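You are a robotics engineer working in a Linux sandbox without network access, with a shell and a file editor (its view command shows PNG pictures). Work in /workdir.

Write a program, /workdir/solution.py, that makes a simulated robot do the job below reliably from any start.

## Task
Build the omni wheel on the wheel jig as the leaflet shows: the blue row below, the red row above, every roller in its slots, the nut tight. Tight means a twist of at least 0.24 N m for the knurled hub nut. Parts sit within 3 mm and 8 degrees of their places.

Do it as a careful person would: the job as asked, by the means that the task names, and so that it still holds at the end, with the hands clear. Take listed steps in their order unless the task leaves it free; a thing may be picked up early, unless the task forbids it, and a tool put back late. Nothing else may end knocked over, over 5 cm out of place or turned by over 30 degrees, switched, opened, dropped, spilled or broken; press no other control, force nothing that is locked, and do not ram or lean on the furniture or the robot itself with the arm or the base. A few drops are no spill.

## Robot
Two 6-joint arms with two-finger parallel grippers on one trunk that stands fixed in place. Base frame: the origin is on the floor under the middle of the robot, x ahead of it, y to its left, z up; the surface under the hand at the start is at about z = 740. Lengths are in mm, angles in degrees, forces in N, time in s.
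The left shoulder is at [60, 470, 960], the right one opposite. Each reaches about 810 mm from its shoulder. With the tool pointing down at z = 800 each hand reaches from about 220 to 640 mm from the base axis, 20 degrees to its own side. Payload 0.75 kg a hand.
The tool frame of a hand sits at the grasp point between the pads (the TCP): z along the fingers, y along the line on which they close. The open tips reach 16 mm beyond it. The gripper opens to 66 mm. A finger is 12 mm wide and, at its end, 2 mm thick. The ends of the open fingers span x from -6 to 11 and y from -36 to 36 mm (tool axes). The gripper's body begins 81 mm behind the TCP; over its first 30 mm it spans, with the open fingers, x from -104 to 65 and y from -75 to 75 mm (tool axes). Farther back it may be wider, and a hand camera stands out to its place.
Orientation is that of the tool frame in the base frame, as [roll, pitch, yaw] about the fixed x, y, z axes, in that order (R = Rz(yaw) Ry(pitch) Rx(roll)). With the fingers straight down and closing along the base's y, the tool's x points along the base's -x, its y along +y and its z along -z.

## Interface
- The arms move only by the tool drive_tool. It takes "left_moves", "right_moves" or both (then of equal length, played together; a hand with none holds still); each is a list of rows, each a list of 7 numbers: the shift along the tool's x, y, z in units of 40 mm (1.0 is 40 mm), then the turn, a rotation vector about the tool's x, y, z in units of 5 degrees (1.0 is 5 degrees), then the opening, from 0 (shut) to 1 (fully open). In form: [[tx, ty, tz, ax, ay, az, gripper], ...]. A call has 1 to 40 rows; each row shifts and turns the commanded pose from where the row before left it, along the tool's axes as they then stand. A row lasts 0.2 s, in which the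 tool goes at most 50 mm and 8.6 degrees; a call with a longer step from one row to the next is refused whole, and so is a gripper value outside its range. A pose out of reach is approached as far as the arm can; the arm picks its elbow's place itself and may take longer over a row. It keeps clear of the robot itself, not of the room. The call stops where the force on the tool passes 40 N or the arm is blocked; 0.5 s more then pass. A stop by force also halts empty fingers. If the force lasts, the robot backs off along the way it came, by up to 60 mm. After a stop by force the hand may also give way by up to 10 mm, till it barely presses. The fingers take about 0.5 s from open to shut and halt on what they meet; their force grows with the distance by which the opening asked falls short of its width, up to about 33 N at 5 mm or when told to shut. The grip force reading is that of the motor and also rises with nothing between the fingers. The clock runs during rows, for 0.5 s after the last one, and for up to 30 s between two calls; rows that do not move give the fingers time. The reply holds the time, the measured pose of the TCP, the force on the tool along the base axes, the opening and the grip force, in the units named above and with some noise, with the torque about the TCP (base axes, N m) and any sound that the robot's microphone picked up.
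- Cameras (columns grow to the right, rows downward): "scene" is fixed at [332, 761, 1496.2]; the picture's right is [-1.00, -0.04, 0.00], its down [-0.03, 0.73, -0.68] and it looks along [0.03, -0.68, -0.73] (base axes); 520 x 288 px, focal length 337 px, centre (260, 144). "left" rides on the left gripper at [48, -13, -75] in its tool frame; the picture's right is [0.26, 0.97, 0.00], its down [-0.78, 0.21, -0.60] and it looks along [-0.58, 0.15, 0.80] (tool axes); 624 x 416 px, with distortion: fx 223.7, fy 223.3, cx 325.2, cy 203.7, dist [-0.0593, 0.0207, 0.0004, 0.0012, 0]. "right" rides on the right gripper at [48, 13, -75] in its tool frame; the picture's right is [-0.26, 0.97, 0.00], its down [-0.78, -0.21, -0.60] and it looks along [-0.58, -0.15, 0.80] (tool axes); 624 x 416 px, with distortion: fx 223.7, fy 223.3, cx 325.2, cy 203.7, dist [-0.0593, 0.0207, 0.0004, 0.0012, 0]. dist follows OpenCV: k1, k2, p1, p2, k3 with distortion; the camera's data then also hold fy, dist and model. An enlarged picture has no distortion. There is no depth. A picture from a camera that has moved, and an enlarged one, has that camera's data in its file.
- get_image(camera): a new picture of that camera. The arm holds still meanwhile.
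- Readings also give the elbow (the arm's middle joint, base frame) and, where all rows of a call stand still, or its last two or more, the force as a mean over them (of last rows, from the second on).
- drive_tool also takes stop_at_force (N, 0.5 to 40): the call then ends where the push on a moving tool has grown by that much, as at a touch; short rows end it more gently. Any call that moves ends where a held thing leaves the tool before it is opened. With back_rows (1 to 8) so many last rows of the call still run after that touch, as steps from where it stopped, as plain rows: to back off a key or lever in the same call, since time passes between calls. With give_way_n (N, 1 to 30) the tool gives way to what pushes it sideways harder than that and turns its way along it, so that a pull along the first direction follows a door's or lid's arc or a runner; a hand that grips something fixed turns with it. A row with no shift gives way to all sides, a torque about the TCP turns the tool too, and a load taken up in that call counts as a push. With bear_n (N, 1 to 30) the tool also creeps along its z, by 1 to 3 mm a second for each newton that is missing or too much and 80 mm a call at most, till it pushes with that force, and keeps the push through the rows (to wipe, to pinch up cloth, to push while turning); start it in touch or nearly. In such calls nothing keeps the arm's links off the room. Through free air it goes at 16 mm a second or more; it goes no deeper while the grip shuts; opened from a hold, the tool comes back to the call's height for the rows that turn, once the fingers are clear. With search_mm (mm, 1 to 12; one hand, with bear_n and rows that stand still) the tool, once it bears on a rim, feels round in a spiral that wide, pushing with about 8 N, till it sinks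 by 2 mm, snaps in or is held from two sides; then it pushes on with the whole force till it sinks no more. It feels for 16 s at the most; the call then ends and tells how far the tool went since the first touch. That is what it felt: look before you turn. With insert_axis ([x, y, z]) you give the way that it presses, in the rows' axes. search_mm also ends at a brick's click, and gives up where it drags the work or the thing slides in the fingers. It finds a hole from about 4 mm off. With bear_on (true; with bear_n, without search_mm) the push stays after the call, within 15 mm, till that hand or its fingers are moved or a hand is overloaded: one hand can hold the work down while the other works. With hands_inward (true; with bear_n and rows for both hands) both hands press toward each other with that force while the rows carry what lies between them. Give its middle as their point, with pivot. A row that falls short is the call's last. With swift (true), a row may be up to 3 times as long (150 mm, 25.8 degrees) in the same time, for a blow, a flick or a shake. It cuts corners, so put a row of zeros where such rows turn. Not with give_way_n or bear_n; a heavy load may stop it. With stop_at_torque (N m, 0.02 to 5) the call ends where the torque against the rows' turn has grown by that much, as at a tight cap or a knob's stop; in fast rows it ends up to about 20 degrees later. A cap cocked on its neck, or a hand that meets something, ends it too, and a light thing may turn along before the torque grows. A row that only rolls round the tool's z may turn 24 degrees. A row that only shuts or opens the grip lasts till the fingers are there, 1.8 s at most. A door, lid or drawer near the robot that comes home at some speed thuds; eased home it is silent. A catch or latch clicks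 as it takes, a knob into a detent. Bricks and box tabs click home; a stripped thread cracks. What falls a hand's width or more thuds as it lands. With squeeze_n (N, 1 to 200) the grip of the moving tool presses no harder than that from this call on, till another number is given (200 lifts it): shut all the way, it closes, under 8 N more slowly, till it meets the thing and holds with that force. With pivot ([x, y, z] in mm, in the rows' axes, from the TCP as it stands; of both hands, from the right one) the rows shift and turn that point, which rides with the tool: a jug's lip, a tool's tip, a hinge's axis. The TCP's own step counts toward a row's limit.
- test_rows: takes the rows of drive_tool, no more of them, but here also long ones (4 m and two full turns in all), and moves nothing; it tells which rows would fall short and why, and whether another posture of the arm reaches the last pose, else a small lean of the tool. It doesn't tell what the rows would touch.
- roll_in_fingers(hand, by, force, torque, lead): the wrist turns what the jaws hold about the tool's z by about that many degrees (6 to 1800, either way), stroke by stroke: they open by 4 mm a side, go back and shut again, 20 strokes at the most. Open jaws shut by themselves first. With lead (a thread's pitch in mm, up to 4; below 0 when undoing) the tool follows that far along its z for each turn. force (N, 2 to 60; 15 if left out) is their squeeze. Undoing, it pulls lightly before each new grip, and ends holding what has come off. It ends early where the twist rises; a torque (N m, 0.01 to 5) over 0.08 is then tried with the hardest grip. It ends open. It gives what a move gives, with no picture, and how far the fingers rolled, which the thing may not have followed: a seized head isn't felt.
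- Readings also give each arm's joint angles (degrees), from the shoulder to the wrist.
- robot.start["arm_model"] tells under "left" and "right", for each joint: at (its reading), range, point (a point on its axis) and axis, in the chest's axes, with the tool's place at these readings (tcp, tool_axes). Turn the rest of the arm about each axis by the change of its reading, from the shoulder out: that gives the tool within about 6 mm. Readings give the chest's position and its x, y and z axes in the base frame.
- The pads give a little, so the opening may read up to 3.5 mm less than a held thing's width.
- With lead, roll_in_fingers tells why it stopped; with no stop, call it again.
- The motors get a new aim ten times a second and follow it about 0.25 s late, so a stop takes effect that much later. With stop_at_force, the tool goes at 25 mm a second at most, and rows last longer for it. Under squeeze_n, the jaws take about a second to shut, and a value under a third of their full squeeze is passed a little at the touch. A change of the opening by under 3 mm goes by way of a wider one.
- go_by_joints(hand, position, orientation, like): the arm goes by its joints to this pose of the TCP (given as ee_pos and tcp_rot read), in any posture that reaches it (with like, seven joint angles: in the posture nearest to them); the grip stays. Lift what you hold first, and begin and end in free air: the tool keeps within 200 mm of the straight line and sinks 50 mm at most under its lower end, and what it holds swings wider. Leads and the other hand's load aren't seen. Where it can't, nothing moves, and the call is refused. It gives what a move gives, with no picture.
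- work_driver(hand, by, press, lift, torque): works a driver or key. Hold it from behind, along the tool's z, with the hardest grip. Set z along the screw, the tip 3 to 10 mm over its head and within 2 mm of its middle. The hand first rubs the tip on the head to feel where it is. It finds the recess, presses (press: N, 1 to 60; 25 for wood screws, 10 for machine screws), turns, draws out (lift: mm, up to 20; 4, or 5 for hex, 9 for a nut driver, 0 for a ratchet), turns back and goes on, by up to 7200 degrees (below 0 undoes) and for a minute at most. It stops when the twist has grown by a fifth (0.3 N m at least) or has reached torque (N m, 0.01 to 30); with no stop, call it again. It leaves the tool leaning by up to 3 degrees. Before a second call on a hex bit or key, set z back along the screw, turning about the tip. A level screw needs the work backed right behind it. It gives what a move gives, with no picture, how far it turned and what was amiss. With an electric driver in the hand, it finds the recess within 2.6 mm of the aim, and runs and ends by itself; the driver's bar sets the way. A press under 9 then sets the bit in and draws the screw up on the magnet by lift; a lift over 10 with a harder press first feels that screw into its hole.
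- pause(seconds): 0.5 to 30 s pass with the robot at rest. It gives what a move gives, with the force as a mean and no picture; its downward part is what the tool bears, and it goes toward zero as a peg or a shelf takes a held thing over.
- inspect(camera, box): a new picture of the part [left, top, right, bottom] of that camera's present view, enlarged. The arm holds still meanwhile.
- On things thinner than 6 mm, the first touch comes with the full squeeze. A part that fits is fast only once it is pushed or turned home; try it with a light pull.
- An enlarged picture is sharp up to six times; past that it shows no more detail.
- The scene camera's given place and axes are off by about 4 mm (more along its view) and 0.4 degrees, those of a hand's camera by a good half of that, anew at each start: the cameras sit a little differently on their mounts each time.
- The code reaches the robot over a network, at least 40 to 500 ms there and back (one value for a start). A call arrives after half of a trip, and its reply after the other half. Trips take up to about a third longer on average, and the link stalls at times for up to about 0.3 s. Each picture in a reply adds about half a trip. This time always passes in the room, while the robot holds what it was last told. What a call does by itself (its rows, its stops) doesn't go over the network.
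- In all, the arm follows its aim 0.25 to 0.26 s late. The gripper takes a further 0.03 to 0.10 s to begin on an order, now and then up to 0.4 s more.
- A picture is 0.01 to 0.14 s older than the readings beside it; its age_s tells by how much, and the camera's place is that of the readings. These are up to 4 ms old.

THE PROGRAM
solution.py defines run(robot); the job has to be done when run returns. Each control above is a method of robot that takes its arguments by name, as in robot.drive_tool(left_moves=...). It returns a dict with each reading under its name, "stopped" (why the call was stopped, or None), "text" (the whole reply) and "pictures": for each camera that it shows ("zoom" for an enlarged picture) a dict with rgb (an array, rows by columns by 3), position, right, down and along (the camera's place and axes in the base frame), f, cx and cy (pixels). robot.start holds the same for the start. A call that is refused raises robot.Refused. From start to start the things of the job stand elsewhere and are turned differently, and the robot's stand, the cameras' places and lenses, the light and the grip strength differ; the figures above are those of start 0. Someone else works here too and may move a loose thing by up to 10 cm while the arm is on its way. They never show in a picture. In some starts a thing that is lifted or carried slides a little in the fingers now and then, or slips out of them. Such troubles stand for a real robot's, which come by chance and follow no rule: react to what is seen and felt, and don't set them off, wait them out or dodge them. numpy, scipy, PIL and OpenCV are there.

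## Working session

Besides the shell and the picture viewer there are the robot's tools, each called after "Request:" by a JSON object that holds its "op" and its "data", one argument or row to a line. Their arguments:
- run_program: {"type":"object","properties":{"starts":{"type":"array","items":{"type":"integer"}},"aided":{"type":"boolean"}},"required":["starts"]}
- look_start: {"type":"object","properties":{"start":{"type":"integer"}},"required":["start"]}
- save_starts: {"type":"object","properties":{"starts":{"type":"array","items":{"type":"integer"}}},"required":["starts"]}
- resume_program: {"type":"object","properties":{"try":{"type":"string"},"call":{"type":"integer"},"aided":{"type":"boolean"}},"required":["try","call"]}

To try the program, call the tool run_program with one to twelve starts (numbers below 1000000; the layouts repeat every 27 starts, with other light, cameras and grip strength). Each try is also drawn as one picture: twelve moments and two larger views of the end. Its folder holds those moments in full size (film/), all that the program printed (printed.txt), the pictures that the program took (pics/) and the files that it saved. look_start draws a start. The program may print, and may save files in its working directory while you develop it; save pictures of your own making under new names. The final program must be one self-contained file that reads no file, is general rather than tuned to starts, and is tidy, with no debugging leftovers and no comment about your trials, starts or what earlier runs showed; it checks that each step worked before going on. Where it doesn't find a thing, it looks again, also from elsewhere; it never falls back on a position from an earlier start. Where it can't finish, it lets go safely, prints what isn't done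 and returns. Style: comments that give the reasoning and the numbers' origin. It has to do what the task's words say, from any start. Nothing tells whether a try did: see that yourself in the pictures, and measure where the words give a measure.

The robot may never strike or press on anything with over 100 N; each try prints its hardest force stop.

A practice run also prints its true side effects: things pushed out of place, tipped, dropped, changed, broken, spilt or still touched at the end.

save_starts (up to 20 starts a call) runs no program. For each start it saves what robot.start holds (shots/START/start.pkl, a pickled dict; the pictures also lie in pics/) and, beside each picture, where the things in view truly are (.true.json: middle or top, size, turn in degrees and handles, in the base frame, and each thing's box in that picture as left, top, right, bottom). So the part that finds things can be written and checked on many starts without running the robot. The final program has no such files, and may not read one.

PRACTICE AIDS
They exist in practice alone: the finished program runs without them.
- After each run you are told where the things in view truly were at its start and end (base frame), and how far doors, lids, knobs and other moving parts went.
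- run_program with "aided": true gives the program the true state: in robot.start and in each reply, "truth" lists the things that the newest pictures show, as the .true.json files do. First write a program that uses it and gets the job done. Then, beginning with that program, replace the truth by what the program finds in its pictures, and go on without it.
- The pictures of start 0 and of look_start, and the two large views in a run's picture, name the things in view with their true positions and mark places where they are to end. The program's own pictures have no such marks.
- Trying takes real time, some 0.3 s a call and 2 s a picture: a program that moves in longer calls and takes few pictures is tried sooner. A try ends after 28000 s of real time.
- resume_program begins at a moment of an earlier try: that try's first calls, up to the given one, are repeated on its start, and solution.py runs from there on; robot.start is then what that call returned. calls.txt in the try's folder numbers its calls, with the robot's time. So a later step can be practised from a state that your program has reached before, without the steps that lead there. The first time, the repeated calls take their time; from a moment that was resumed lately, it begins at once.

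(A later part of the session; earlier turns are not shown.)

```bash
cd /workdir && cat parts/4_vision.py
```

```text
# -------------------------------------------------------------------- seeing

def sample(image, pixels, outside=0):
    """The image between its pixels."""
    flat = np.ascontiguousarray(pixels, np.float32).reshape(-1, 2)
    padded = np.resize(flat, (len(flat) // 1000 + 1, 1000, 2))     # remap takes no longer sides than 32767
    values = cv2.remap(image, padded, None, cv2.INTER_LINEAR, borderValue=(outside,) * 4)
    return values.reshape(padded.size // 2, -1)[:len(flat)].reshape(pixels.shape[:-1] + image.shape[2:])


class View:
    """An enlarged (so undistorted) picture of a hand camera, with the posture that it was taken in."""

    def __init__(self, arm, picture):
        self.arm, self.rgb, self.f = arm, picture["rgb"], picture["f"]
        self.centre = np.array([picture["cx"], picture["cy"]]) - 0.5
        self.q = arm.joints(camera_pose(picture) @ inv(arm.mount), False)
        self.update()
        # The pixels that the hand's own fingers leave free.
        self.free = np.zeros(self.rgb.shape[:2], np.uint8)
        self.free[3:-3, 3:-3] = 1
        self.fields = {}
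        for side, first in itertools.product((-1, 1), (0, 1)):
            corners = self.pixels(apply(self.tool, finger(side, arm.width, FINGER[first:first + 2])))
            outline = cv2.convexHull(corners.round().astype(np.int32))
            cv2.fillConvexPoly(self.free, outline, 0)
            cv2.polylines(self.free, [outline], True, 0, int(self.f / 40) + 2)

    def update(self):
        self.tool, self.pose = self.arm.frames(self.q)[-1], self.arm.camera(self.q)
        self.eye = self.pose[:3, 3]

    def pixels(self, points):
        local = (points - self.eye) @ self.pose[:3, :3]
        return local[..., :2] / np.maximum(local[..., 2:], 1) * self.f + self.centre

    def edges_at(self, points, level):
        """The edges' directions as vectors of twice their angle, in the picture halved `level` times.

        Clear edges reach length 1.
        """
        if level not in self.fields:
            tones = np.sqrt(self.rgb.astype(np.float32))
            for _ in range(level):
                tones = cv2.pyrDown(tones)
            dx, dy = [cv2.Sobel(cv2.GaussianBlur(tones, (0, 0), 0.6), -1, *order, scale=0.25) for order in ((1, 0), (0, 1))]
            xx, yy, xy = [cv2.transform(product, np.ones((1, 3))) for product in (dx * dx, dy * dy, dx * dy)]
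            self.fields[level] = (np.dstack([xx - yy, 2 * xy]) / (xx + yy + 0.5)[..., None] * 127 + 128.5).astype(np.uint8)
        return (sample(self.fields[level], self.pixels(points) / 2 ** level, 128) - np.float32(128)) / 127

    def from_above(self, grid):
        """The picture as if seen from straight above on a level grid, and where it shows that grid."""
        pixels = self.pixels(grid)
        steep = norm(grid[..., :2] - self.eye[:2], axis=-1) < 1.5 * (self.eye[2] - grid[..., 2])
        return sample(self.rgb, pixels), (sample(self.free, pixels) > 0) & steep


BENCH = (240, 760, -520, 660)


def level_grid(area, z, step):
    x, y = np.meshgrid(np.arange(area[0], area[1], step), np.arange(area[2], area[3], step))
    return np.dstack([x, y, np.full(x.shape, z)]).astype(np.float32)


ERROR_SIZE = np.array([2, 2, 2, 3, 3, 3, 2, 2, 2, 0.25, 0.25, 0.25, 0.5, 0.5, 0.5, 0.4, 0.4, 0.01])


def calibrate_roughly(arms, views):
    """Fit the arms' errors so that the features of the table fall together in all views."""
    grid, sift, found = level_grid(BENCH, TABLE + 10, 1.25), cv2.SIFT_create(500, contrastThreshold=0.02), []
    for view in [view for view in views if view.f < 300]:
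        image, shown = view.from_above(grid)
        spots, marks = sift.detectAndCompute(image[..., 1].copy(), cv2.erode(shown.astype(np.uint8), np.ones((13, 13))))
        if len(spots) > 2:
            places = sample(grid, np.array([spot.pt for spot in spots]))
            found.append((views.index(view), places, marks, np.array([spot.angle for spot in spots])))
    pairs, rays = [], []
    for (i, here, marks, angles), (j, there, others, turns) in itertools.combinations(found, 2):
        apart = np.sqrt(np.maximum((marks ** 2).sum(1)[:, None] + (others ** 2).sum(1) - 2 * marks @ others.T, 0))
        apart[norm(here[:, None] - there, axis=2) > 90] = 400
        apart[np.cos(np.radians(angles[:, None] - turns)) < 0.9] = 400
        for a, (b, second) in enumerate(np.argsort(apart, axis=1)[:, :2]):
            if apart[a, b] < min(230, 0.7 * apart[a, second]):
                pairs.append((i, j))
                rays.append((apply(inv(views[i].pose), here[a]), apply(inv(views[j].pose), there[b])))
    pairs, rays = np.array(pairs), np.array(rays)

    def misses(errors):
        for arm, own in zip(arms, errors.reshape(2, -1)):
            arm.errors = own * ERROR_SIZE
        for view in views:
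            view.update()
        poses = np.array([view.pose for view in views])[pairs]
        slopes = np.einsum("nkij,nkj->nki", poses[..., :3, :3], rays)
        slopes /= slopes[..., 2:]
        places = poses[..., :3, 3] + slopes * (TABLE + 10 - poses[..., 2:3, 3])
        miss, parallax = places[:, 0] - places[:, 1], slopes[:, 0] - slopes[:, 1]
        # A feature may lie some 10 mm above or below the grid, which shifts it along the parallax.
        along = (miss * unit(parallax)).sum(1) / np.hypot(1, 10 * norm(parallax, axis=1))
        return np.c_[along, np.cross(miss, unit(parallax))[:, 2]]

    errors = np.zeros(2 * len(ERROR_SIZE))
    for scale in (20, 10, 6, 4, 3, 2, 1.5, 1.2, 1, 1):
        miss = misses(errors)
        slope = np.array([(misses(errors + 0.01 * one) - miss).ravel() / 0.01 for one in np.eye(len(errors))])
        weight = np.repeat(1 / (scale ** 2 + (miss ** 2).sum(1)), 2) / 3
        errors -= np.linalg.solve(slope * weight @ slope.T + np.eye(len(errors)), slope * weight @ miss.ravel() + errors)
    miss = norm(misses(errors), axis=1)
    return len(miss), np.median(miss)


class Thing:
    """A part or a fixture, with its pose as last seen."""

    def __init__(self, name, pose):
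        self.name, self.shape, self.pose = name, SHAPES[name], pose
        self.mounted = False
        self.expect(20, 3, 10)

    def expect(self, across, upward, tilt, pose=None):
        """Tell the next fit how far the thing may be from this pose: in mm, mm and degrees."""
        self.expected = self.pose = self.pose if pose is None else pose
        axis = self.pose[:3, 0 if self.name == "roller" else 2]
        self.firmness = np.diag(np.array([across, across, upward, tilt, tilt, 10.0]) ** -2)
        if self.name in ("roller", "washer", "nut"):
            self.firmness[3:, 3:] += 10 * np.outer(axis, axis)      # no picture shows a round part's spin

    @property
    def middle(self):
        return apply(self.pose, self.shape.middle)

    def gap(self, points):
        return self.shape.gap(apply(inv(self.pose), points))


def visible_edges(thing, view, others, count):
    """The thing's edge points and normals (base frame) that neither the fingers nor other things hide."""
    points, normals = thing.shape.outline(apply(inv(thing.pose), view.eye), count)
    points, normals = apply(thing.pose, points), normals @ thing.pose[:3, :3].T
    shown = sample(view.free, view.pixels(points)) > 0
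    sight = unit(thing.middle - view.eye)
    for other in others:
        if other is not thing and norm(np.cross(other.middle - view.eye, sight)) < other.shape.radius + thing.shape.radius:
            local = apply(inv(other.pose), np.r_[[view.eye], points])
            shown &= other.shape.hit(local[0], local[1:] - local[0]) > 0.985
    return points[shown], normals[shown]


def measure(thing, view, others, reach):
    """Find the picture's edges within `reach` mm of the thing's.

    Gives the thing's points (its own frame) and, for each, the plane through the lens and the
    edge that was found (camera frame), with the size of a pixel there.
    """
    points, normals = visible_edges(thing, view, others, 240)
    pixel = norm(thing.middle - view.eye) / view.f
    if len(points) < 12:
        return None
    step = max(pixel / 2, reach / 12)
    offsets = np.arange(-int(reach / step) - 5, int(reach / step) + 6) * step
    along = unit(np.cross(normals, points - view.eye))
    lines = points[:, None] + offsets[:, None] * normals[:, None]
    tones = sum(sample(view.rgb, view.pixels(lines + k * step * along[:, None])).astype(np.float32) for k in (-2, 0, 2))
    tones = np.sqrt(cv2.blur(tones, (3, 1)))
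    strength = norm(tones[:, 2:] - tones[:, :-2], axis=2)
    left, middle, right = strength[:, :-2], strength[:, 1:-1], strength[:, 2:]
    worth = np.sqrt(middle) * (middle > np.maximum(left, right)) * np.exp(-(offsets[2:-2] / offsets[-1]) ** 2)
    best = np.arange(len(points)), worth.argmax(1)
    left, middle, right = left[best], middle[best], right[best]
    offset = offsets[2:-2][best[1]] + step * (right - left) / np.maximum(4 * middle - 2 * left - 2 * right, 1e-6)
    planes = unit(np.cross(points + offset[:, None] * normals - view.eye, along))
    found = (worth[best] > 0) & (middle > 0.5)
    return apply(inv(thing.pose), points[found]), planes[found] @ view.pose[:3, :3], pixel


def camera_slopes(view):
    """How the camera of a view moves with each of its arm's errors."""
    arm, errors, steps = view.arm, view.arm.errors, []
    for one in np.eye(len(errors)):
        arm.errors = errors + 0.01 * one
        steps.append(between(view.pose, arm.camera(view.q)) / 0.01)
    arm.errors = errors
    return np.array(steps).T


def adjust(sights, others, reaches, arms=()):
    """Fit things' poses, and the errors of `arms`, to the edges in the pictures.

    sights lists (thing, view) pairs. Each round looks for edges within the next of `reaches`.
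    """
    things, views = [list(dict.fromkeys(column)) for column in zip(*sights)]
    size = 6 * len(things) + 18 * len(arms)
    columns = dict(zip(things, np.arange(6 * len(things)).reshape(-1, 6)))
    columns.update(zip(arms, np.arange(6 * len(things), size).reshape(-1, 18)))
    for reach in reaches:
        edges = [(thing, view, measure(thing, view, others, reach)) for thing, view in sights]
        slopes = {view: camera_slopes(view) for view in views if view.arm in arms}
        for _ in range(3):
            matrix = block_diag(*[thing.firmness for thing in things], *[np.diag(ERROR_SIZE ** -2)] * len(arms))
            pull = matrix @ np.concatenate([between(thing.expected, thing.pose) for thing in things]
                                           + [arm.errors for arm in arms])
            adjust.last = []
            for thing, view, found in edges:
                if found is None or len(found[0]) < 12:
                    continue
                points, planes = apply(thing.pose, found[0]), found[1] @ view.pose[:3, :3].T
                miss = ((points - view.eye) * planes).sum(1)
                slope, used = np.c_[planes, np.radians(np.cross(points - thing.pose[:3, 3], planes))], columns[thing]
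                if view in slopes:
                    lens = -np.c_[planes, np.radians(np.cross(points - view.eye, planes))]
                    slope, used = np.c_[slope, lens @ slopes[view]], np.r_[used, columns[view.arm]]
                # Stray edges lose their weight; neighbouring points err alike, so twelve count as one.
                scale = max(np.hypot(0.2, 0.4 * found[2]), 1.3 * np.median(np.abs(miss)))
                weight = (1 + (miss / scale) ** 2 / 2) ** -2 / scale ** 2 / 12
                matrix[np.ix_(used, used)] += slope.T * weight @ slope
                pull[used] += slope.T @ (weight * miss)
                adjust.last.append((thing, view, miss, found))
            step = -np.linalg.solve(matrix, pull)
            for thing in things:
                thing.pose = nudge(thing.pose, step[columns[thing]])
            for arm in arms:
                arm.errors = arm.errors + step[columns[arm]]
            for view in slopes:
                view.update()
    return matrix


def agreement(thing, views, others, grain=1.0, shifts=np.zeros((1, 3))):
    """The share of the thing's outline that lies on like-turned edges in the views, for each of its shifts.

    The worst of its four sides counts for half: the end of a black bar has three sides of a roller.
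    """
    total, count = np.zeros((len(shifts), 4)), np.zeros(4)
    for view in views:
        points, normals = visible_edges(thing, view, others, int(40 + 1.5 * thing.shape.radius))
        if len(points):
            along = unit(np.cross(normals, points - view.eye))
            dx, dy = unit(view.pixels(points + along) - view.pixels(points)).T
            level = round(np.log2(max(grain * view.f / norm(thing.middle - view.eye), 1)))
            field = view.edges_at(points + shifts[:, None], level)
            sides = np.round(heading(apply(inv(thing.pose), points)) / 90)[:, None] % 4 == np.arange(4)
            total += (field[..., 0] * (dy * dy - dx * dx) - field[..., 1] * (2 * dx * dy)) @ sides
            count += sides.sum(0)
    mean = total.sum(1, keepdims=True) / (count.sum() + 10)
    return (mean + (total + 10 * mean) / (count + 10)).min(1) / 2


def best_views(views, point, count):
    """The views that show a point largest and from highest above."""
    showing = [view for view in views if sample(view.free, view.pixels(point + box((-9, 9), (-9, 9), (0,)))).all()]
    return sorted(showing, key=lambda view: norm(point - view.eye) ** 3 / view.f / (view.eye[2] - point[2]) ** 2)[:count]


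def seek(thing, views, others, span, rises, turns, grain=1.6):
    """Try the thing in each of these turns at all places within `span` mm; keep the best and give its agreement."""
    steps = np.linspace(-span, span, 2 * int(span / grain) + 1)
    shifts, origin, trials = box(steps, steps, rises), thing.pose, []
    for spin in turns:
        thing.pose = nudge(origin, np.r_[0.0, 0, 0, spin])
        scores = agreement(thing, views, others, grain, shifts)
        trials.append((scores.max(), shift(*shifts[scores.argmax()]) @ thing.pose))
    score, thing.pose = max(trials, key=lambda trial: trial[0])
    return score


def ground(things, place):
    """The height of the table, or of the fixture on it, at a place."""
    heights = [TABLE]
    for thing in things:
        if thing.name in FIXTURES:
            above = apply(inv(thing.pose), [*place[:2], TABLE + 100])
            heights.append(TABLE + 100 - thing.shape.hit(above, -UP[None])[0])
    return max(heights)


def footprint(shape, pose, grid):
    """The cells of a level grid that a shape covers, seen from above."""
    mask, step = np.zeros(grid.shape[:2], np.float32), grid[0, 1, 0] - grid[0, 0, 0]
    for solid in shape.solids:
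        corners = (apply(pose, solid) - grid[0, 0])[:, :2] / step
        cv2.fillConvexPoly(mask, cv2.convexHull(corners.round().astype(np.int32)), 1)
    return mask


class Overview:
    """The table from above: the median of several views, so that glints and tall things fade."""

    def __init__(self, views, area=BENCH):
        self.views, self.grid = views, level_grid(area, TABLE + 11, 2.0)
        images, shown = map(np.array, zip(*[view.from_above(self.grid) for view in views]))
        images[~shown] = 255
        images.sort(0)
        self.rgb = np.take_along_axis(images, (np.maximum(shown.sum(0) - 1, 0) // 2)[None, ..., None], 0)[0]
        self.shown = shown.any(0)
        # Most of the picture is table top; colours count relative to it, whatever the light.
        self.rgb[~self.shown] = self.wood = np.median(self.rgb[self.shown], 0)
        tones = np.log((self.rgb + 8.0) / (self.wood + 8))
        self.red, self.blue, self.light = tones[..., 0] - tones[..., 1], tones[..., 2] - tones[..., 0], tones.max(2)
        # Small things stand out from what is round them, be that the table or the tray.
        self.contrast = np.log((self.rgb + 8.0) / (cv2.medianBlur(self.rgb, 45) + 8.0))

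    def cue(self, name):
        """From 0 to 1, how much each cell looks like a thing of this name."""
        if name == "roller":
            cue = -self.contrast[..., 0]
        elif name == "jig":
            cue = -2 * self.light
        elif name == "tray":
            cue = np.minimum(self.blue - 0.2, self.light + 0.4) * 4 * (self.blue < 1.1)
        elif name == "board":
            cue = self.cue("tray") + 0.6 * (self.cue("blue") + self.cue("red"))
        elif name in ("hub", "washer", "nut"):
            cue = 2 * np.abs(self.contrast[..., 0]) + 4 * np.abs(self.contrast[..., 0] - self.contrast[..., 2])
        else:
            cue = 2 * self.blue - 1.6 if "blue" in name else 2 * self.red - 0.4
        return np.clip(cue, 0, 1).astype(np.float32)

    def likely_poses(self, name, turns, count):
        """Where the cue is high inside the thing's footprint and low round it."""
        shape, cue, matches, poses = SHAPES[name], self.cue(name), [], []
        half = 2 * int(shape.radius / 2) + 12
        for angle in turns:
            inner = footprint(shape, rz(angle), level_grid((-half, half + 1) * 2, 0, 2))
            outer = cv2.dilate(inner, cv2.getStructuringElement(cv2.MORPH_ELLIPSE, (11, 11))) - inner
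            matches.append(cv2.filter2D(cue, -1, inner / inner.sum() - 0.7 * outer / outer.sum()))
        match, best = np.max(matches, 0), np.argmax(matches, 0)
        while match.max() > 0.1 and len(poses) < count:
            row, column = np.unravel_index(match.argmax(), match.shape)
            poses.append(shift(*self.grid[row, column, :2], TABLE) @ rz(turns[best[row, column]]))
            cv2.circle(match, (int(column), int(row)), int(shape.radius / 2) if shape.radius > 45 else 9, 0, -1)
        return poses


# For each kind: how many likely places to try, its symmetry and the step of the turns (degrees).
SEARCH = {"jig": (3, 90, 3), "tray": (3, 180, 2), "board": (4, 90, 2), "hub": (50, 60, 10), "disc": (4, 60, 5),
          "cover": (4, 60, 5), "washer": (50, 1, 1), "nut": (50, 1, 1), "roller": (40, 180, 15)}


def lies_flat(thing, others):
    """Whether the thing is on the bare table, too far from anything to lean on it."""
    foot = np.array([[*thing.pose[:2, 3], TABLE + 3]])
    return all(other.gap(foot)[0] > min(thing.shape.radius, 50) for other in others if other.name in FIXTURES)


def find(name, overview, others, count=1):
    """The things of this name that the overview's pictures show, apart from the known ones; the best first."""
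    tries, symmetry, step = SEARCH[name.split()[-1]]
    turns = np.arange(0, symmetry, step)
    poses, trials, found = overview.likely_poses(name, turns, tries), [], []
    if name == "roller":    # On the jig's black plate a roller has no contrast in the overview.
        ring = [place for place in box(*[np.arange(-48, 49, 12)] * 2, [0]) if norm(place) > 30]
        poses += [other.pose @ shift(*place) for other in others if other.name == "jig" for place in ring]
    for pose in poses:
        thing = Thing(name, shift(z=11 * (name == "roller")) @ pose)
        if any(norm(other.middle[:2] - pose[:2, 3]) < other.shape.radius / 2
               for other in others if (name in FIXTURES) >= (other.name in ("tray", "board", "stand"))):
            continue
        rises = {0} if name in FIXTURES else {0, min(round(ground(others, pose[:3, 3]) - TABLE), 13)}
        rises |= {14} if name == "washer" else {4, 8, 13} if " " in name else set()
        spins = (-step, 0, step) if name in FIXTURES or " " in name else turns
        spins = np.r_[spins, np.add(spins, 90)] if name == "jig" else spins
        views = best_views(overview.views, thing.middle, 8 if name in FIXTURES else 5)
        thing.score = seek(thing, views, (), 7, sorted(rises), box([0], [0], spins), 2.2 if thing.shape.radius > 45 else 1.4)
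        trials.append(thing)
    for thing in distinct(trials, 9)[:2 * count + 4]:
        views = best_views(overview.views, thing.middle, 10)
        if name in FIXTURES or name != "washer" and lies_flat(thing, others):
            thing.expect(20, 2, 1)
        else:
            seek(thing, views[:5], others, 2, (-4, -2, 0, 2, 4), box((-7, 0, 7), (-7, 0, 7), [0]))
            thing.expect(20, 4, 8)
        adjust([(thing, view) for view in views], others, (3, 2, 1.5))
        thing.score = agreement(thing, views, others)[0]
        found.append(thing)
    return distinct(found)


def distinct(things, apart=19):
    """The things by falling score, without those that lie where a better one does."""
    kept = []
    for thing in sorted(things, key=lambda thing: -thing.score):
        if thing.score > 0.05 and all(norm(thing.middle - other.middle) > apart for other in kept):
            kept.append(thing)
    return kept


def calibrate_finely(arms, views, things):
    """Fit the arms' errors to the edges of things of known size; the table's height is given."""
    for thing in things:
        if thing.name in FIXTURES or thing.name != "washer" and lies_flat(thing, things):
            level = shift(*thing.pose[:2, 3], TABLE + 11 * (thing.name == "roller")) @ rz(heading(thing.pose[:, 0]))
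            found = thing.pose
            thing.expect(20, 0.3, 3 if thing.name == "roller" else 0.2, level)
            thing.pose = found
    sights = [(thing, view) for thing in things for view in best_views(views, thing.middle, 20 if thing.shape.radius > 30 else 8)]
    adjust(sights, things, (3, 2, 1.5), arms)
```

```bash
cd /workdir && cat parts/5_plan.py
```

```text
# ------------------------------------------------------------------ planning

def round_kernel(radius):
    return cv2.getStructuringElement(cv2.MORPH_ELLIPSE, (2 * int(radius) + 1,) * 2)


def surroundings(overview, things):
    """The heights of what is on the table besides the job's things (1 mm cells), and where the table is bare."""
    yellow = cv2.morphologyEx((overview.blue < -0.25).astype(np.uint8), cv2.MORPH_OPEN, round_kernel(6))   # less the tape
    known = cv2.dilate(sum(footprint(thing.shape, thing.pose, overview.grid) for thing in things), round_kernel(6))
    other = ((overview.blue > 0.25) | (np.abs(overview.red) > 0.2) | (overview.light < -0.8) | yellow) & (known == 0)
    count, labels, boxes, _ = cv2.connectedComponentsWithStats(cv2.morphologyEx(other, cv2.MORPH_OPEN, round_kernel(1)))
    heights, bare = np.zeros(labels.shape, np.float32), overview.shown.copy()
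    for label in range(1, count):
        left, _, width, _, area = boxes[label]
        if area > 60:
            bare &= labels != label
            if left + width >= labels.shape[1] - 2:     # a leaflet, which leans back from its foot
                heights += 30 * (labels == label) + 5 * np.maximum.accumulate(labels == label, 1).cumsum(1)
            elif left > 2:                              # anything but the floor before the table's edge
                heights += 45 * (labels == label)
    return [image.repeat(2, 0).repeat(2, 1) for image in (TABLE + heights, bare)]


class Relief:
    """The heights of everything on the table, to keep the hand clear of it."""

    def __init__(self, heights, things):
        self.maps = {0: heights.copy()}
        solids = [apply(thing.pose, solid) for thing in things for solid in thing.shape.solids]
        for solid in sorted(solids, key=lambda solid: solid[:, 2].max()):
            cv2.fillConvexPoly(self.maps[0], cv2.convexHull((solid[:, :2] - BENCH[::2]).round().astype(np.int32)), solid[:, 2].max())

    def depth(self, points, margin=0):
        """How far the deepest of the points lies in the relief, once that is widened by the margin."""
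        if margin not in self.maps:
            self.maps[margin] = cv2.dilate(self.maps[0], round_kernel(margin))
        rows, columns = self.maps[0].shape
        cells = np.clip((points[..., :2] - BENCH[::2]).round().astype(int), 0, (columns - 1, rows - 1))
        return (self.maps[margin][cells[..., 1], cells[..., 0]] - points[..., 2]).max(-1)


def finger_points(width):
    levels = (16.5, 14, 11, 7, 2, -4, -11, -20, -30, -42, -56)
    sections = np.array([np.interp(levels, FINGER[::-1, 0], column) for column in FINGER[::-1].T]).T
    points = np.concatenate([box(np.linspace(x0, x1, 4), (y0 + width / 2, y1 + width / 2), [z]) for z, x0, x1, y0, y1 in sections])
    return np.r_[points, points * [1, -1, 1]]


# The gripper's body, its two cameras and its motor (tool frame).
BODY = np.concatenate([box(*[np.linspace(a, b, int((b - a) / 20) + 2) for a, b in sides[:2]], sides[2]) for sides in (
    ((-25, 40), (-80, 80), (-98, -72)), ((44, 68), (-25, 25), (-92, -70)),
    ((-118, -40), (-25, 25), (-140, -92)), ((-40, 20), (-40, 40), (-200,)))])

# For each upright part: the width that is gripped and the height of the fingertips over its foot.
HOLDS = {"hub": (22, 42), "disc": (54, 2.5), "cover": (38, 7.5), "washer": (36, -2.5), "nut": (33.4, 4)}
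TIP = np.array([2.75, 0, 16.5])       # the middle of the fingertips' ends, which are 10.5 mm wide


def pinch(height, lean):
    """A tool pose that closes along y, leans about y and reaches down to a height."""
    corner = 5.25 * np.clip(lean / 45, -1, 1)      # the more lean, the nearer to the tips' lower corner
    rise = (5.25 - abs(corner)) * abs(np.sin(np.radians(lean)))
    return shift(z=height + rise) @ ry(180 - lean) @ shift(*-TIP - [corner, 0, 0])


def grasps(name):
    """The ways to hold a part: (tool pose in its frame, width, cost)."""
    kind = name.split()[-1]
    if kind == "roller":
        # By the pins' ends the fingers stay out of the disc's pocket; the barrel allows other leans.
        return ([(rz(90) @ rx(skew) @ ry(180) @ shift(*(4 + 0.3 * abs(skew)) * UP - TIP), 34.6, 0.04 * skew ** 2)
                 for skew in (-6, 0, 6)] + [(pinch(-4, lean), 22.2, 6) for lean in range(-55, 56, 5)])
    width, height = HOLDS[kind]
    return [(rz(spin) @ pinch(height, lean), width, 0)
            for lean in range(-54, 55, 3) for spin in ((70, 90, 110) if kind == "cover" else (90,))]


# Shallow and askew grips on the barrel, to get a roller out of a tight corner.
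TIGHT_GRASPS = [(rz(spin) @ pinch(height, lean), 22.2 + abs(spin) / 10, 4 * (height + 3) + abs(spin) / 4)
                for lean in range(-56, 57, 7) for spin in (-22, 0, 22) for height in (-3, -0.5)]
FAR = 1000.0      # the cost of a pose that the hand cannot take


def symmetries(name):
    if name == "roller":
        return np.concatenate([rz(flip) @ rx(np.arange(-60, 61, 5)) for flip in (0, 180)])
    return rz(np.arange(0, 360, 10 if name in ("washer", "nut") else 60))


def levelled(thing):
    """The thing's pose; a roller's is spun about its pins till z points up."""
    if thing.name != "roller":
        return thing.pose
    return thing.pose @ rx(np.degrees(np.arctan2(-thing.pose[2, 1], thing.pose[2, 2])))


def strain(arm, tools, fingers, relief):
    """The cost of tool poses: of leaning, of joints near their limits and of coming near to things."""
    spare = np.minimum(arm.spare(tools), arm.spare(shift(z=60) @ tools))
    lean = np.degrees(np.arccos(np.clip(-tools[:, 2, 2], -1, 1)))
    cost = np.where(spare > 0, (lean / 25) ** 2 + (np.maximum(20 - spare, 0) / 9) ** 2, FAR)
    fit = cost < FAR
    if fit.any():
        tips, body = apply(tools[fit], fingers), apply(tools[fit], BODY)
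        cost[fit] += FAR * (np.maximum(relief.depth(tips), relief.depth(body, 3) + 6) > 0)
        cost[fit] += 2 * np.clip(relief.depth(tips, 3) + 1.5, 0, 4) + 0.2 * np.clip(relief.depth(body, 12) + 20, 0, 20)
    return cost


class Options:
    """For each way that an arm may hold a part at a pose: the least cost, and the tool pose that has it.

    The fingers open `gap` wider than the part. A roller that `drops` into its slots is let go
    as low as the fingers can come, and may be tilted a little.
    """

    def __init__(self, arm, name, ways, pose, relief, gap, drops=False):
        self.arm, self.ways, self.pose, self.gap, self.tools = arm, ways, pose, gap, []
        self.costs = np.zeros(len(ways))
        poses = np.concatenate([pose @ ry(tilt) @ symmetries(name) for tilt in ((0, -5, 5, -10, 10) if drops else (0,))])
        for way, (grasp, width, cost) in enumerate(ways):
            tools, fingers = poses @ grasp, finger_points(min(width + gap, OPEN))
            if drops:
                rise = np.maximum(relief.depth(apply(tools, fingers), 1) + 1.5, 0)
                tools[:, 2, 3] += rise
                cost = cost + (rise / 6) ** 2 + FAR * (rise > 16) + 100 * poses[:, 2, 0] ** 2
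            cost = cost + strain(arm, tools, fingers, relief)
            self.costs[way] = cost.min()
            self.tools.append(tools[cost.argmin()])


class Move:
    """The best way for one arm to take a part and put it down, from its options at both ends."""

    def __init__(self, picks, places, extra=0):
        way = np.argmin(picks.costs + places.costs)
        self.arm, self.target, self.cost = picks.arm, places.pose, picks.costs[way] + places.costs[way] + extra
        self.width, self.gap, self.pick, self.place = picks.ways[way][1], picks.gap, picks.tools[way], places.tools[way]


WIDE_GAP, NARROW_GAP = 11, 5


def rests(arms, part, relief, bare):
    """Poses on the bare table where the part could be put down and taken up anew."""
    free = (bare & (relief.maps[0] <= TABLE)).astype(np.uint8)
    room = cv2.distanceTransform(np.pad(free, 1), cv2.DIST_L2, 3)[1:-1:5, 1:-1:5] - (48 if " " in part.name else 18)
    grid, poses = level_grid(BENCH, TABLE + 11 * (part.name == "roller"), 5), []
    # Beyond some 560 mm from its shoulder a hand has to lean.
    efforts = [(np.maximum(np.abs(norm(grid[..., :2] - arm.shoulder[:2], axis=2) - 480) - 80, 0) / 70) ** 2 for arm in arms]
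    for effort, count in ((efforts[0] + efforts[1], 3), (efforts[0], 1), (efforts[1], 1)):
        cost = effort + (np.maximum(60 - room, 0) / 18) ** 2 + FAR * (room < 12) + np.abs(grid[..., 1]) / 300
        for _ in range(count):
            row, column = np.unravel_index(cost.argmin(), cost.shape)
            if cost[row, column] < FAR:
                poses += list(shift(*grid[row, column]) @ rz(np.arange(0, SEARCH[part.name.split()[-1]][1], 20)))
            cv2.circle(cost, (int(column), int(row)), 10, FAR, -1)
    return poses


def plan(arms, part, seat, relief, bare, future):
    """The next move that brings the part to its seat: straight there, or to a rest on the table first.

    Without a seat the part just goes to a rest. Rests keep clear of the `future` relief.
    """
    def options(pose, gap, ways=grasps(part.name), room=relief, drops=False):
        return [Options(arm, part.name, ways, pose, room, gap, drops) for arm in arms]

    def least(ends):
        return min(end.costs.min() for end in ends)

    picks, places, moves = options(levelled(part), WIDE_GAP), None, []
    if seat is not None:
        places = options(seat, NARROW_GAP, drops=part.name == "roller")
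        moves = list(map(Move, picks, places))
    # A second grasp is worth its risk only where the direct way costs much more than its two ends need.
    tight = part.name == "roller" and least(picks) > 22
    if seat is None or tight or min(move.cost for move in moves) > least(picks) + least(places) + 8:
        if tight:
            picks = options(levelled(part), NARROW_GAP, TIGHT_GRASPS)
        for rest in rests(arms, part, future, bare):
            there = options(rest, WIDE_GAP, room=future)
            onward = min(move.cost for move in map(Move, there, places or there))
            ends = options(rest, NARROW_GAP, TIGHT_GRASPS) if tight else there
            moves += [Move(pick, end, 6 + min(onward, FAR / 2)) for pick, end in zip(picks, ends)]
    return min(moves, key=lambda move: move.cost)


def route(arm, goal, relief, load, lowest):
    """Joint postures from here to the goal, raised by the shoulder as far as hand and load need to pass."""
    path = np.linspace(arm.q, goal, int((np.abs(goal - arm.q) / [1.5, 2, 2, 4, 4, 8]).max()) + 2)
    points, lifts = np.r_[finger_points(arm.width)[::3], BODY, load], np.arange(0, 30, 1.5)
    need = np.zeros(len(path))
    for lift in lifts:
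        places = apply(arm.frames(path - [0, lift, 0, 0, 0, 0])[-1], points)
        need[(relief.depth(places, 16) > -14) | (places[..., 2].min(1) < lowest)] = lift + 1.5
    need = np.minimum(np.maximum.accumulate(need), np.maximum.accumulate(need[::-1])[::-1])
    path[:, 1] -= np.max([need, np.r_[need[1:], 0], np.r_[0, need[:-1]]], 0)
    return [*path, goal]


def viewpoints(arm, point, distance, count, relief):
    """Tool poses that show a point from steeply above and from sides as different as the arm can reach."""
    tools = np.array([gaze(arm, point, distance, *angles) for angles in box(range(-30, 51, 10), range(-30, 31, 15), (-90, 0, 90))])
    sights = unit((tools @ arm.mount)[:, :3, 3] - point)
    cost = 0.1 * strain(arm, shift(z=-20) @ tools, finger_points(OPEN), relief) + FAR * (arm.spare(tools) < 3)
    chosen = [np.argmin(cost + 10 * (1 - sights[:, 2]))]
    cost += 30 * np.maximum(0.82 - sights[:, 2], 0)
    while len(chosen) < count:
        chosen.append(np.argmin(cost - 4 * norm(sights[:, None] - sights[chosen], axis=2).min(1)))
    return [tools[i] for i in chosen if cost[i] < FAR / 20]
```

```bash
cd /workdir && cat parts/6_job.py; cat dev/t_job.py; cat dev/logw.py; cat build.sh
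```

```text
# ------------------------------------------------------------------- the job

def note(*words):
    pass


# Where each part sits on the hub, in the order of the leaflet.
STACK = {"blue disc": shift(z=9), "blue cover": shift(z=19), "red disc": shift(z=34) @ rz(30),
         "red cover": shift(z=44) @ rz(30), "washer": shift(z=59), "nut": shift(z=63)}
SOCKET = shift(z=28) @ rz(30)
POCKETS = rz(np.arange(6) * 60) @ shift(39, 0, 7) @ rz(90)


class Job:
    def __init__(self, robot):
        self.robot, self.arms = robot, [Arm(robot, "left"), Arm(robot, "right")]
        self.things, self.held, self.working = [], None, None

    def the(self, name):
        return next(thing for thing in self.things if thing.name == name)

    def gather(self, overview, wanted):
        """Add the best finds of the wanted names; where two claim a place, the better one gets it."""
        finds = [thing for name in dict.fromkeys(wanted) for thing in find(name, overview, self.things, wanted.count(name))]
        for thing in distinct(finds):
            if thing.name in wanted:
                wanted.remove(thing.name)
                self.things.append(thing)
                note("found", thing.name, thing.middle, thing.score)

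    def survey(self):
        views = []
        for arm in self.arms:
            arm.begin()
        for arm in self.arms[::-1]:
            for pose in survey_poses(arm):
                arm.follow([arm.joints(pose)])
                arm.read(self.robot.pause(seconds=0.5))
                views += [View(arm, self.robot.inspect(camera=arm.side, box=part)["pictures"]["zoom"])
                          for part in ([0, 0, 624, 416], [156, 0, 468, 208])]
            arm.follow([PARKED])
        calibrate_roughly(self.arms, views)
        overview = Overview(views[::2])
        for wanted in (["jig"], ["tray"], ["board"], ["blue disc", "red disc", "blue cover", "red cover"]):
            self.gather(overview, wanted)
        calibrate_finely(self.arms, views, self.things)
        overview = Overview(views)
        self.gather(overview, ["hub", "washer", "nut"])
        self.gather(overview, ["roller"] * 12)
        calibrate_finely(self.arms, views, self.things)
        self.things.append(Thing("stand", shift(*self.the("washer").pose[:2, 3], TABLE)))
        self.clutter, self.bare = surroundings(overview, self.things)

    def relief(self, *without):
        return Relief(self.clutter, [thing for thing in self.things if thing not in (*without, self.held)])

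    def future(self, *without):
        """The relief with the finished wheel on the jig."""
        hub = self.the("jig").pose @ SOCKET
        wheel = [Thing(name, hub @ place) for name, place in STACK.items()] + [Thing("hub", hub)]
        return Relief(self.relief(*without).maps[0], wheel)

    # ---- moving

    def travel(self, arm, goal, lowest=TABLE):
        if self.working not in (None, arm):
            self.travel(self.working, PARKED, TABLE + 120)
        self.working = arm
        load = apply(inv(self.grasp), np.concatenate(self.held.shape.solids)[::3]) if self.held else BODY[:0]
        arm.follow(route(arm, goal, self.relief(), load, lowest), 0.6 if self.held else 1)

    def glide(self, arm, goal, speed=0.3):
        """Go straight to a pose."""
        start = arm.goal
        step = between(start, goal)
        arm.follow([arm.joints(nudge(start, step * share)) for share in np.linspace(0, 1, int(norm(step) / 15) + 2)[1:]], speed)

    def lower(self, arm, goal, heights, **gains):
        for height in heights:
            arm.creep(shift(z=height) @ goal, **gains)
            note("  at", height, between(arm.goal, arm.pose), arm.reply[arm.side + "_wrist_force"])

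    # ---- looking

    def observe(self, arm, thing, span, upward=0.7, tilt=1.5, view=None):
        """Fit a thing's pose to a new picture, searching within `span` mm. Gives the agreement."""
        view = view or arm.look(thing.middle, thing.shape.radius + span + 8)
        before = thing.pose
        if span:
            seek(thing, [view], self.things, span, [0], [(0, 0, 0)], 1.0)
        thing.expect(5, upward, tilt)
        adjust([(thing, view)], self.things, (2, 1.2, 0.8))
        score = agreement(thing, [view], self.things, 0.5)[0]
        note("saw", self.robot.n, thing.name, between(before, thing.pose), score)
        return score

    def feel(self, arm):
        """See how the held part sits in the fingers."""
        self.held.pose = arm.pose @ inv(self.grasp)
        view = arm.look(self.held.middle, self.held.shape.radius + 8)
        self.held.expect(1.5, 1.5, 5, view.tool @ inv(self.grasp))
        before = self.held.pose
        adjust([(self.held, view)], (), (3, 2, 1.2, 0.8))
        self.grasp = inv(self.held.pose) @ view.tool
        note("in hand", self.robot.n, between(inv(view.tool) @ before, inv(self.grasp)), agreement(self.held, [view], (), 0.5)[0], inv(self.grasp)[:3, 3], arm.width)

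    def look_around(self, arm, point, distance, radius, count):
        views = []
        arm.opening = OPEN
        for tool in viewpoints(arm, point, distance, count, self.relief()):
            self.travel(arm, arm.joints(tool), TABLE + 90)
            arm.read(self.robot.pause(seconds=0.5))
            views.append(arm.look(point, radius))
        return views

    def search(self, part, place):
        arm = min(self.arms, key=lambda arm: norm(arm.shoulder - place))
        views = self.look_around(arm, np.array([*place[:2], TABLE]), 280, 190, 5)
        self.things.remove(part)
        self.gather(Overview(views, np.repeat(place[:2], 2) + [-190, 190, -190, 190]), [part.name])

    def check(self, arm, part, seat):
        views = self.look_around(arm, np.array([*self.the("jig").pose[:2, 3], seat[2, 3] + 15]), 200, 68, 3)
        wheel = [thing for thing in self.things if thing.mounted or thing is part or thing.name == "jig"]
        for thing in wheel:
            thing.expect(2, 2, 3)
        adjust(list(itertools.product(wheel, views)), self.things, (3, 2, 1.2, 0.8))
        jig, hub = self.the("jig"), self.the("hub")
        note("check", self.robot.n, "jig", jig.pose[:3, 3], "hub", between(np.eye(4), inv(jig.pose @ SOCKET) @ hub.pose))
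        for thing in wheel:
            if thing.name in STACK and thing is part:
                note("   ", thing.name, between(STACK[thing.name], inv(hub.pose) @ thing.pose), agreement(thing, views, self.things, 0.5)[0])
            elif thing.name == "roller" and thing is part:
                local = min(inv(self.disc.pose @ POCKETS) @ thing.pose, key=lambda pose: norm(pose[:3, 3]))
                note("   ", thing.name, local[:3, 3], np.degrees(local[1:3, 0]), agreement(thing, views, self.things, 0.5)[0])

    # ---- handling

    def pick(self, part, move):
        arm, grasp = move.arm, inv(levelled(part)) @ move.pick
        above = apply(part.pose, np.concatenate(part.shape.solids))[:, 2].max() - apply(move.pick, TIP)[2] + 16
        arm.opening = OPEN
        self.travel(arm, arm.joints(shift(z=above) @ move.pick @ shift(z=-60)), TABLE + 90)
        self.observe(arm, part, 10)
        self.glide(arm, shift(z=above) @ levelled(part) @ grasp)
        if self.observe(arm, part, 3) < 0.3:
            raise Trouble(f"the {part.name} is not where it was")
        arm.grip(move.width + move.gap)
        self.lower(arm, levelled(part) @ grasp, (above - 8,))
        arm.centre(1.2)
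        self.lower(arm, levelled(part) @ grasp, (10, 5, 2, 0))
        arm.centre(0.8)
        note("closing", between(arm.goal, arm.pose))
        arm.grip(0, 20)
        note("closed", between(arm.goal, arm.pose), arm.width, arm.reply[arm.side + "_grip_force"])
        if not -5 < arm.width - move.width < 3:
            raise Trouble(f"the fingers missed the {part.name}")
        inside = inv(arm.pose) @ levelled(part)
        inside[1, 3] = inv(grasp)[1, 3]       # the fingers centre what they shut on
        self.held, self.grasp = part, inv(inside)
        self.glide(arm, shift(z=30) @ arm.goal)
        self.feel(arm)

    def release(self, arm, width, rise):
        self.held.pose = arm.pose @ inv(self.grasp)
        self.held = None
        arm.grip(width + NARROW_GAP)
        self.glide(arm, shift(z=rise) @ arm.goal)
        arm.opening = OPEN
        self.glide(arm, arm.goal @ shift(z=-30))

    def put(self, part, move, seated):
        arm, name = move.arm, part.name
        drops = seated and name == "roller"

        def goal():
            # The picture gives the grasp up to a roller's spin, which options() tries anyway.
            ends = Options(arm, name, [(self.grasp, move.width, 0)], move.target, self.relief(), NARROW_GAP, drops)
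            note("goal cost", ends.costs[0])
            return ends.tools[0]

        if name == "roller":
            self.grasp = rx(np.degrees(np.arctan2(-self.grasp[1, 2], -self.grasp[2, 2]))) @ self.grasp
        elif name in ("washer", "nut"):
            self.grasp = rz(-heading(self.grasp[:, 1])) @ self.grasp
        tool = goal()
        target = tool @ inv(self.grasp)
        entry = max(self.the("hub").pose[2, 3] + 72 - target[2, 3], 0) if seated and name in STACK else 6 * (seated and name == "hub")
        self.travel(arm, arm.joints(shift(z=entry + 45) @ tool))
        self.glide(arm, shift(z=entry + 20) @ tool)
        self.feel(arm)
        if drops:
            before = self.disc.pose
            part.pose = arm.pose @ inv(self.grasp)
            self.observe(arm, self.disc, 0)
            target = self.disc.pose @ inv(before) @ target
        tool = target @ self.grasp
        self.lower(arm, tool, entry + np.array([12, 7, 4]))
        arm.centre(0.8)
        if entry > 20:
            self.lower(arm, tool, entry - np.array([3, 9]))
            arm.centre(0.8)
            self.lower(arm, tool, np.linspace(entry - 15, 0, int(entry / 8)), across=0.4, upward=0)
        elif entry:
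            self.lower(arm, tool, np.linspace(entry - 2, 0, 3), across=0.4, upward=0)
        else:
            self.lower(arm, tool, (1.5, 0))
            arm.centre(0.7)
        note("releasing", between(arm.goal, arm.pose))
        self.release(arm, move.width, 45 if name == "hub" else max(entry + 12, 25))
        part.pose = min(move.target @ symmetries(name), key=lambda pose: norm(between(pose, target)))
        if seated:
            self.check(arm, part, move.target)

    def mount(self, name, seat):
        for _ in range(5):
            part = [thing for thing in self.things if thing.name == name and not thing.mounted][-1]
            move = plan(self.arms, part, seat, self.relief(part), self.bare, self.future(part))
            note("== plan", self.robot.n, name, part.middle, move.arm.side, move.cost, move.width, move.target is seat,
                 np.degrees(np.arccos(-0.99999 * np.array([move.pick[2, 2], move.place[2, 2]]))))
            try:
                self.pick(part, move)
                self.put(part, move, move.target is seat)
            except Trouble as trouble:
                note("TROUBLE", self.robot.n, trouble, move.arm.pose[:3, 3])
                self.held, move.arm.opening = None, OPEN
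                self.glide(move.arm, shift(z=40) @ move.arm.goal)
                self.search(part, move.arm.pose[:3, 3])
                continue
            if move.target is seat:
                part.mounted = True
                return
        raise Trouble("gave up")

    def steps(self):
        yield "hub", lambda: self.the("jig").pose @ SOCKET
        for name, place in STACK.items():
            yield name, lambda: self.the("hub").pose @ place @ shift(z=3.5 * (name == "washer"))
            if "disc" in name:
                self.disc = self.the(name)
                for pocket in POCKETS:
                    yield "roller", lambda: self.disc.pose @ pocket

    def clear(self):
        for part in [thing for thing in self.things if thing.name == "roller"]:
            relief, future = self.relief(part), self.future(part)
            now, later = [min(Options(arm, "roller", grasps("roller"), levelled(part), room, WIDE_GAP).costs.min()
                              for arm in self.arms) for room in (relief, future)]
            if later > min(now + 8, 22):
                move = plan(self.arms, part, None, relief, self.bare, future)
                note("== clear", self.robot.n, part.middle, move.arm.side, move.cost, move.width)
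                try:
                    self.pick(part, move)
                    self.put(part, move, False)
                except Trouble as trouble:
                    note("TROUBLE", self.robot.n, trouble, move.arm.pose[:3, 3])
                    self.held, move.arm.opening = None, OPEN
                    self.glide(move.arm, shift(z=40) @ move.arm.goal)
                    self.search(part, move.arm.pose[:3, 3])
                    return self.clear()

import sys,os,pickle,traceback,time,json; sys.path.insert(0,'/workdir/dev')
from logw import Log
def fmt(w):
    if isinstance(w,(list,tuple,np.ndarray)):
        try: return '['+' '.join('%.1f'%x for x in np.ravel(w))+']'
        except Exception: return str(w)
    return '%.2f'%w if isinstance(w,(float,np.floating)) else str(w)
def note(*words):
    with open('notes.txt','a') as f: f.write(' '.join(map(fmt,words))+'\n')
def dump(job,k):
    S=dict(k=k,n=job.robot.n,arms=[{a:b for a,b in vars(x).items() if a not in('robot','reply')} for x in job.arms],things=[{a:b for a,b in vars(t).items() if a!='shape'} for t in job.things],
      clutter=job.clutter[::2,::2].astype(np.int16),bare=job.bare[::2,::2],working=job.working and job.working.side)
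    pickle.dump(S,open('state%02d.pkl'%k,'wb'));note('#### STATE',k,'call',job.robot.n,'wall %.0f cpu %.0f'%(time.time()-job.robot.t0,time.process_time()))
def restore(job,f):
    S=pickle.load(open(f,'rb'));job.robot.n=S['n']
    for a,d in zip(job.arms,S['arms']):
        vars(a).update(d)
        if a.side==S['working']: job.working=a
    for d in S['things']:
        t=Thing(d['name'],d['pose']);vars(t).update(d);job.things.append(t)
    job.clutter,job.bare=[x.repeat(2,0).repeat(2,1) for x in (S['clutter'].astype(np.float32),S['bare'])];return S['k']
def run(robot):
    job=Job(Log(robot));C=json.load(open('/workdir/dev/cfg.json'));first=0
    try:
        if robot.start['time']>1: first=restore(job,C['state'])
        else: job.survey();dump(job,0)
        if first==0: job.clear()
        for k,(name,seat) in enumerate(job.steps(),1):
            if k<first: continue
            dump(job,k)
            if k>C['last']: break
            job.mount(name,seat())
    except BaseException as e:
        note(traceback.format_exc());print(repr(e)[:300])
import pickle,time
class Watchdog(BaseException): pass
class Log:
    """wraps robot; keeps replies without pixels (pics are in pics/NNN_cam.png)"""
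    def __init__(s,robot):
        s._r=robot; s.start=robot.start; s.Refused=robot.Refused; s.n=0; s.t0=time.time(); s.f=open('log.pkl','wb'); s.put('start',{},robot.start)
    def put(s,n,kw,r):
        r=dict(r); r['pictures']={c:{k:v for k,v in p.items() if k!='rgb'} for c,p in r.get('pictures',{}).items()}
        pickle.dump((n,kw,r),s.f); s.f.flush()
    def __getattr__(s,n):
        def f(**kw):
            s.n+=1
            if s.n>2600 or time.time()-s.t0>2700: raise Watchdog('watchdog %d %.0f'%(s.n,time.time()-s.t0))
            try: r=getattr(s._r,n)(**kw)
            except s.Refused as e: s.put(n,kw,{'text':'REFUSED '+str(e)}); raise
            s.put(n,kw,r); return r
        return f
def load(d,pics=True):
    import cv2
    out=[];f=open(d+'/log.pkl','rb')
    while True:
        try: out.append(pickle.load(f))
        except EOFError: break
    if pics:
        import glob
        F=sorted(glob.glob(d+'/pics/*_zoom.png'),key=lambda f:int(f.split('/')[-1].split('_')[0]))
        Z=[(i,r['pictures']['zoom']) for i,(n,kw,r) in enumerate(out) if n=='inspect' and 'zoom' in r['pictures']]
        if F and F[0].split('/')[-1].startswith('000'): F=F[1:]
        for (i,p),f in zip(Z,F):
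            p['file']=f
            if pics is True or i in pics: p['rgb']=cv2.imread(f)[...,::-1].copy()
    return out
class Fake:
    def __init__(s,start): s.start=start
#!/bin/bash
# build.sh [extra file] : parts -> dev/lib.py ; parts (+extra) -> solution.py
cd /workdir; cat parts/*.py > dev/lib.py; cat parts/*.py $1 > solution.py
```

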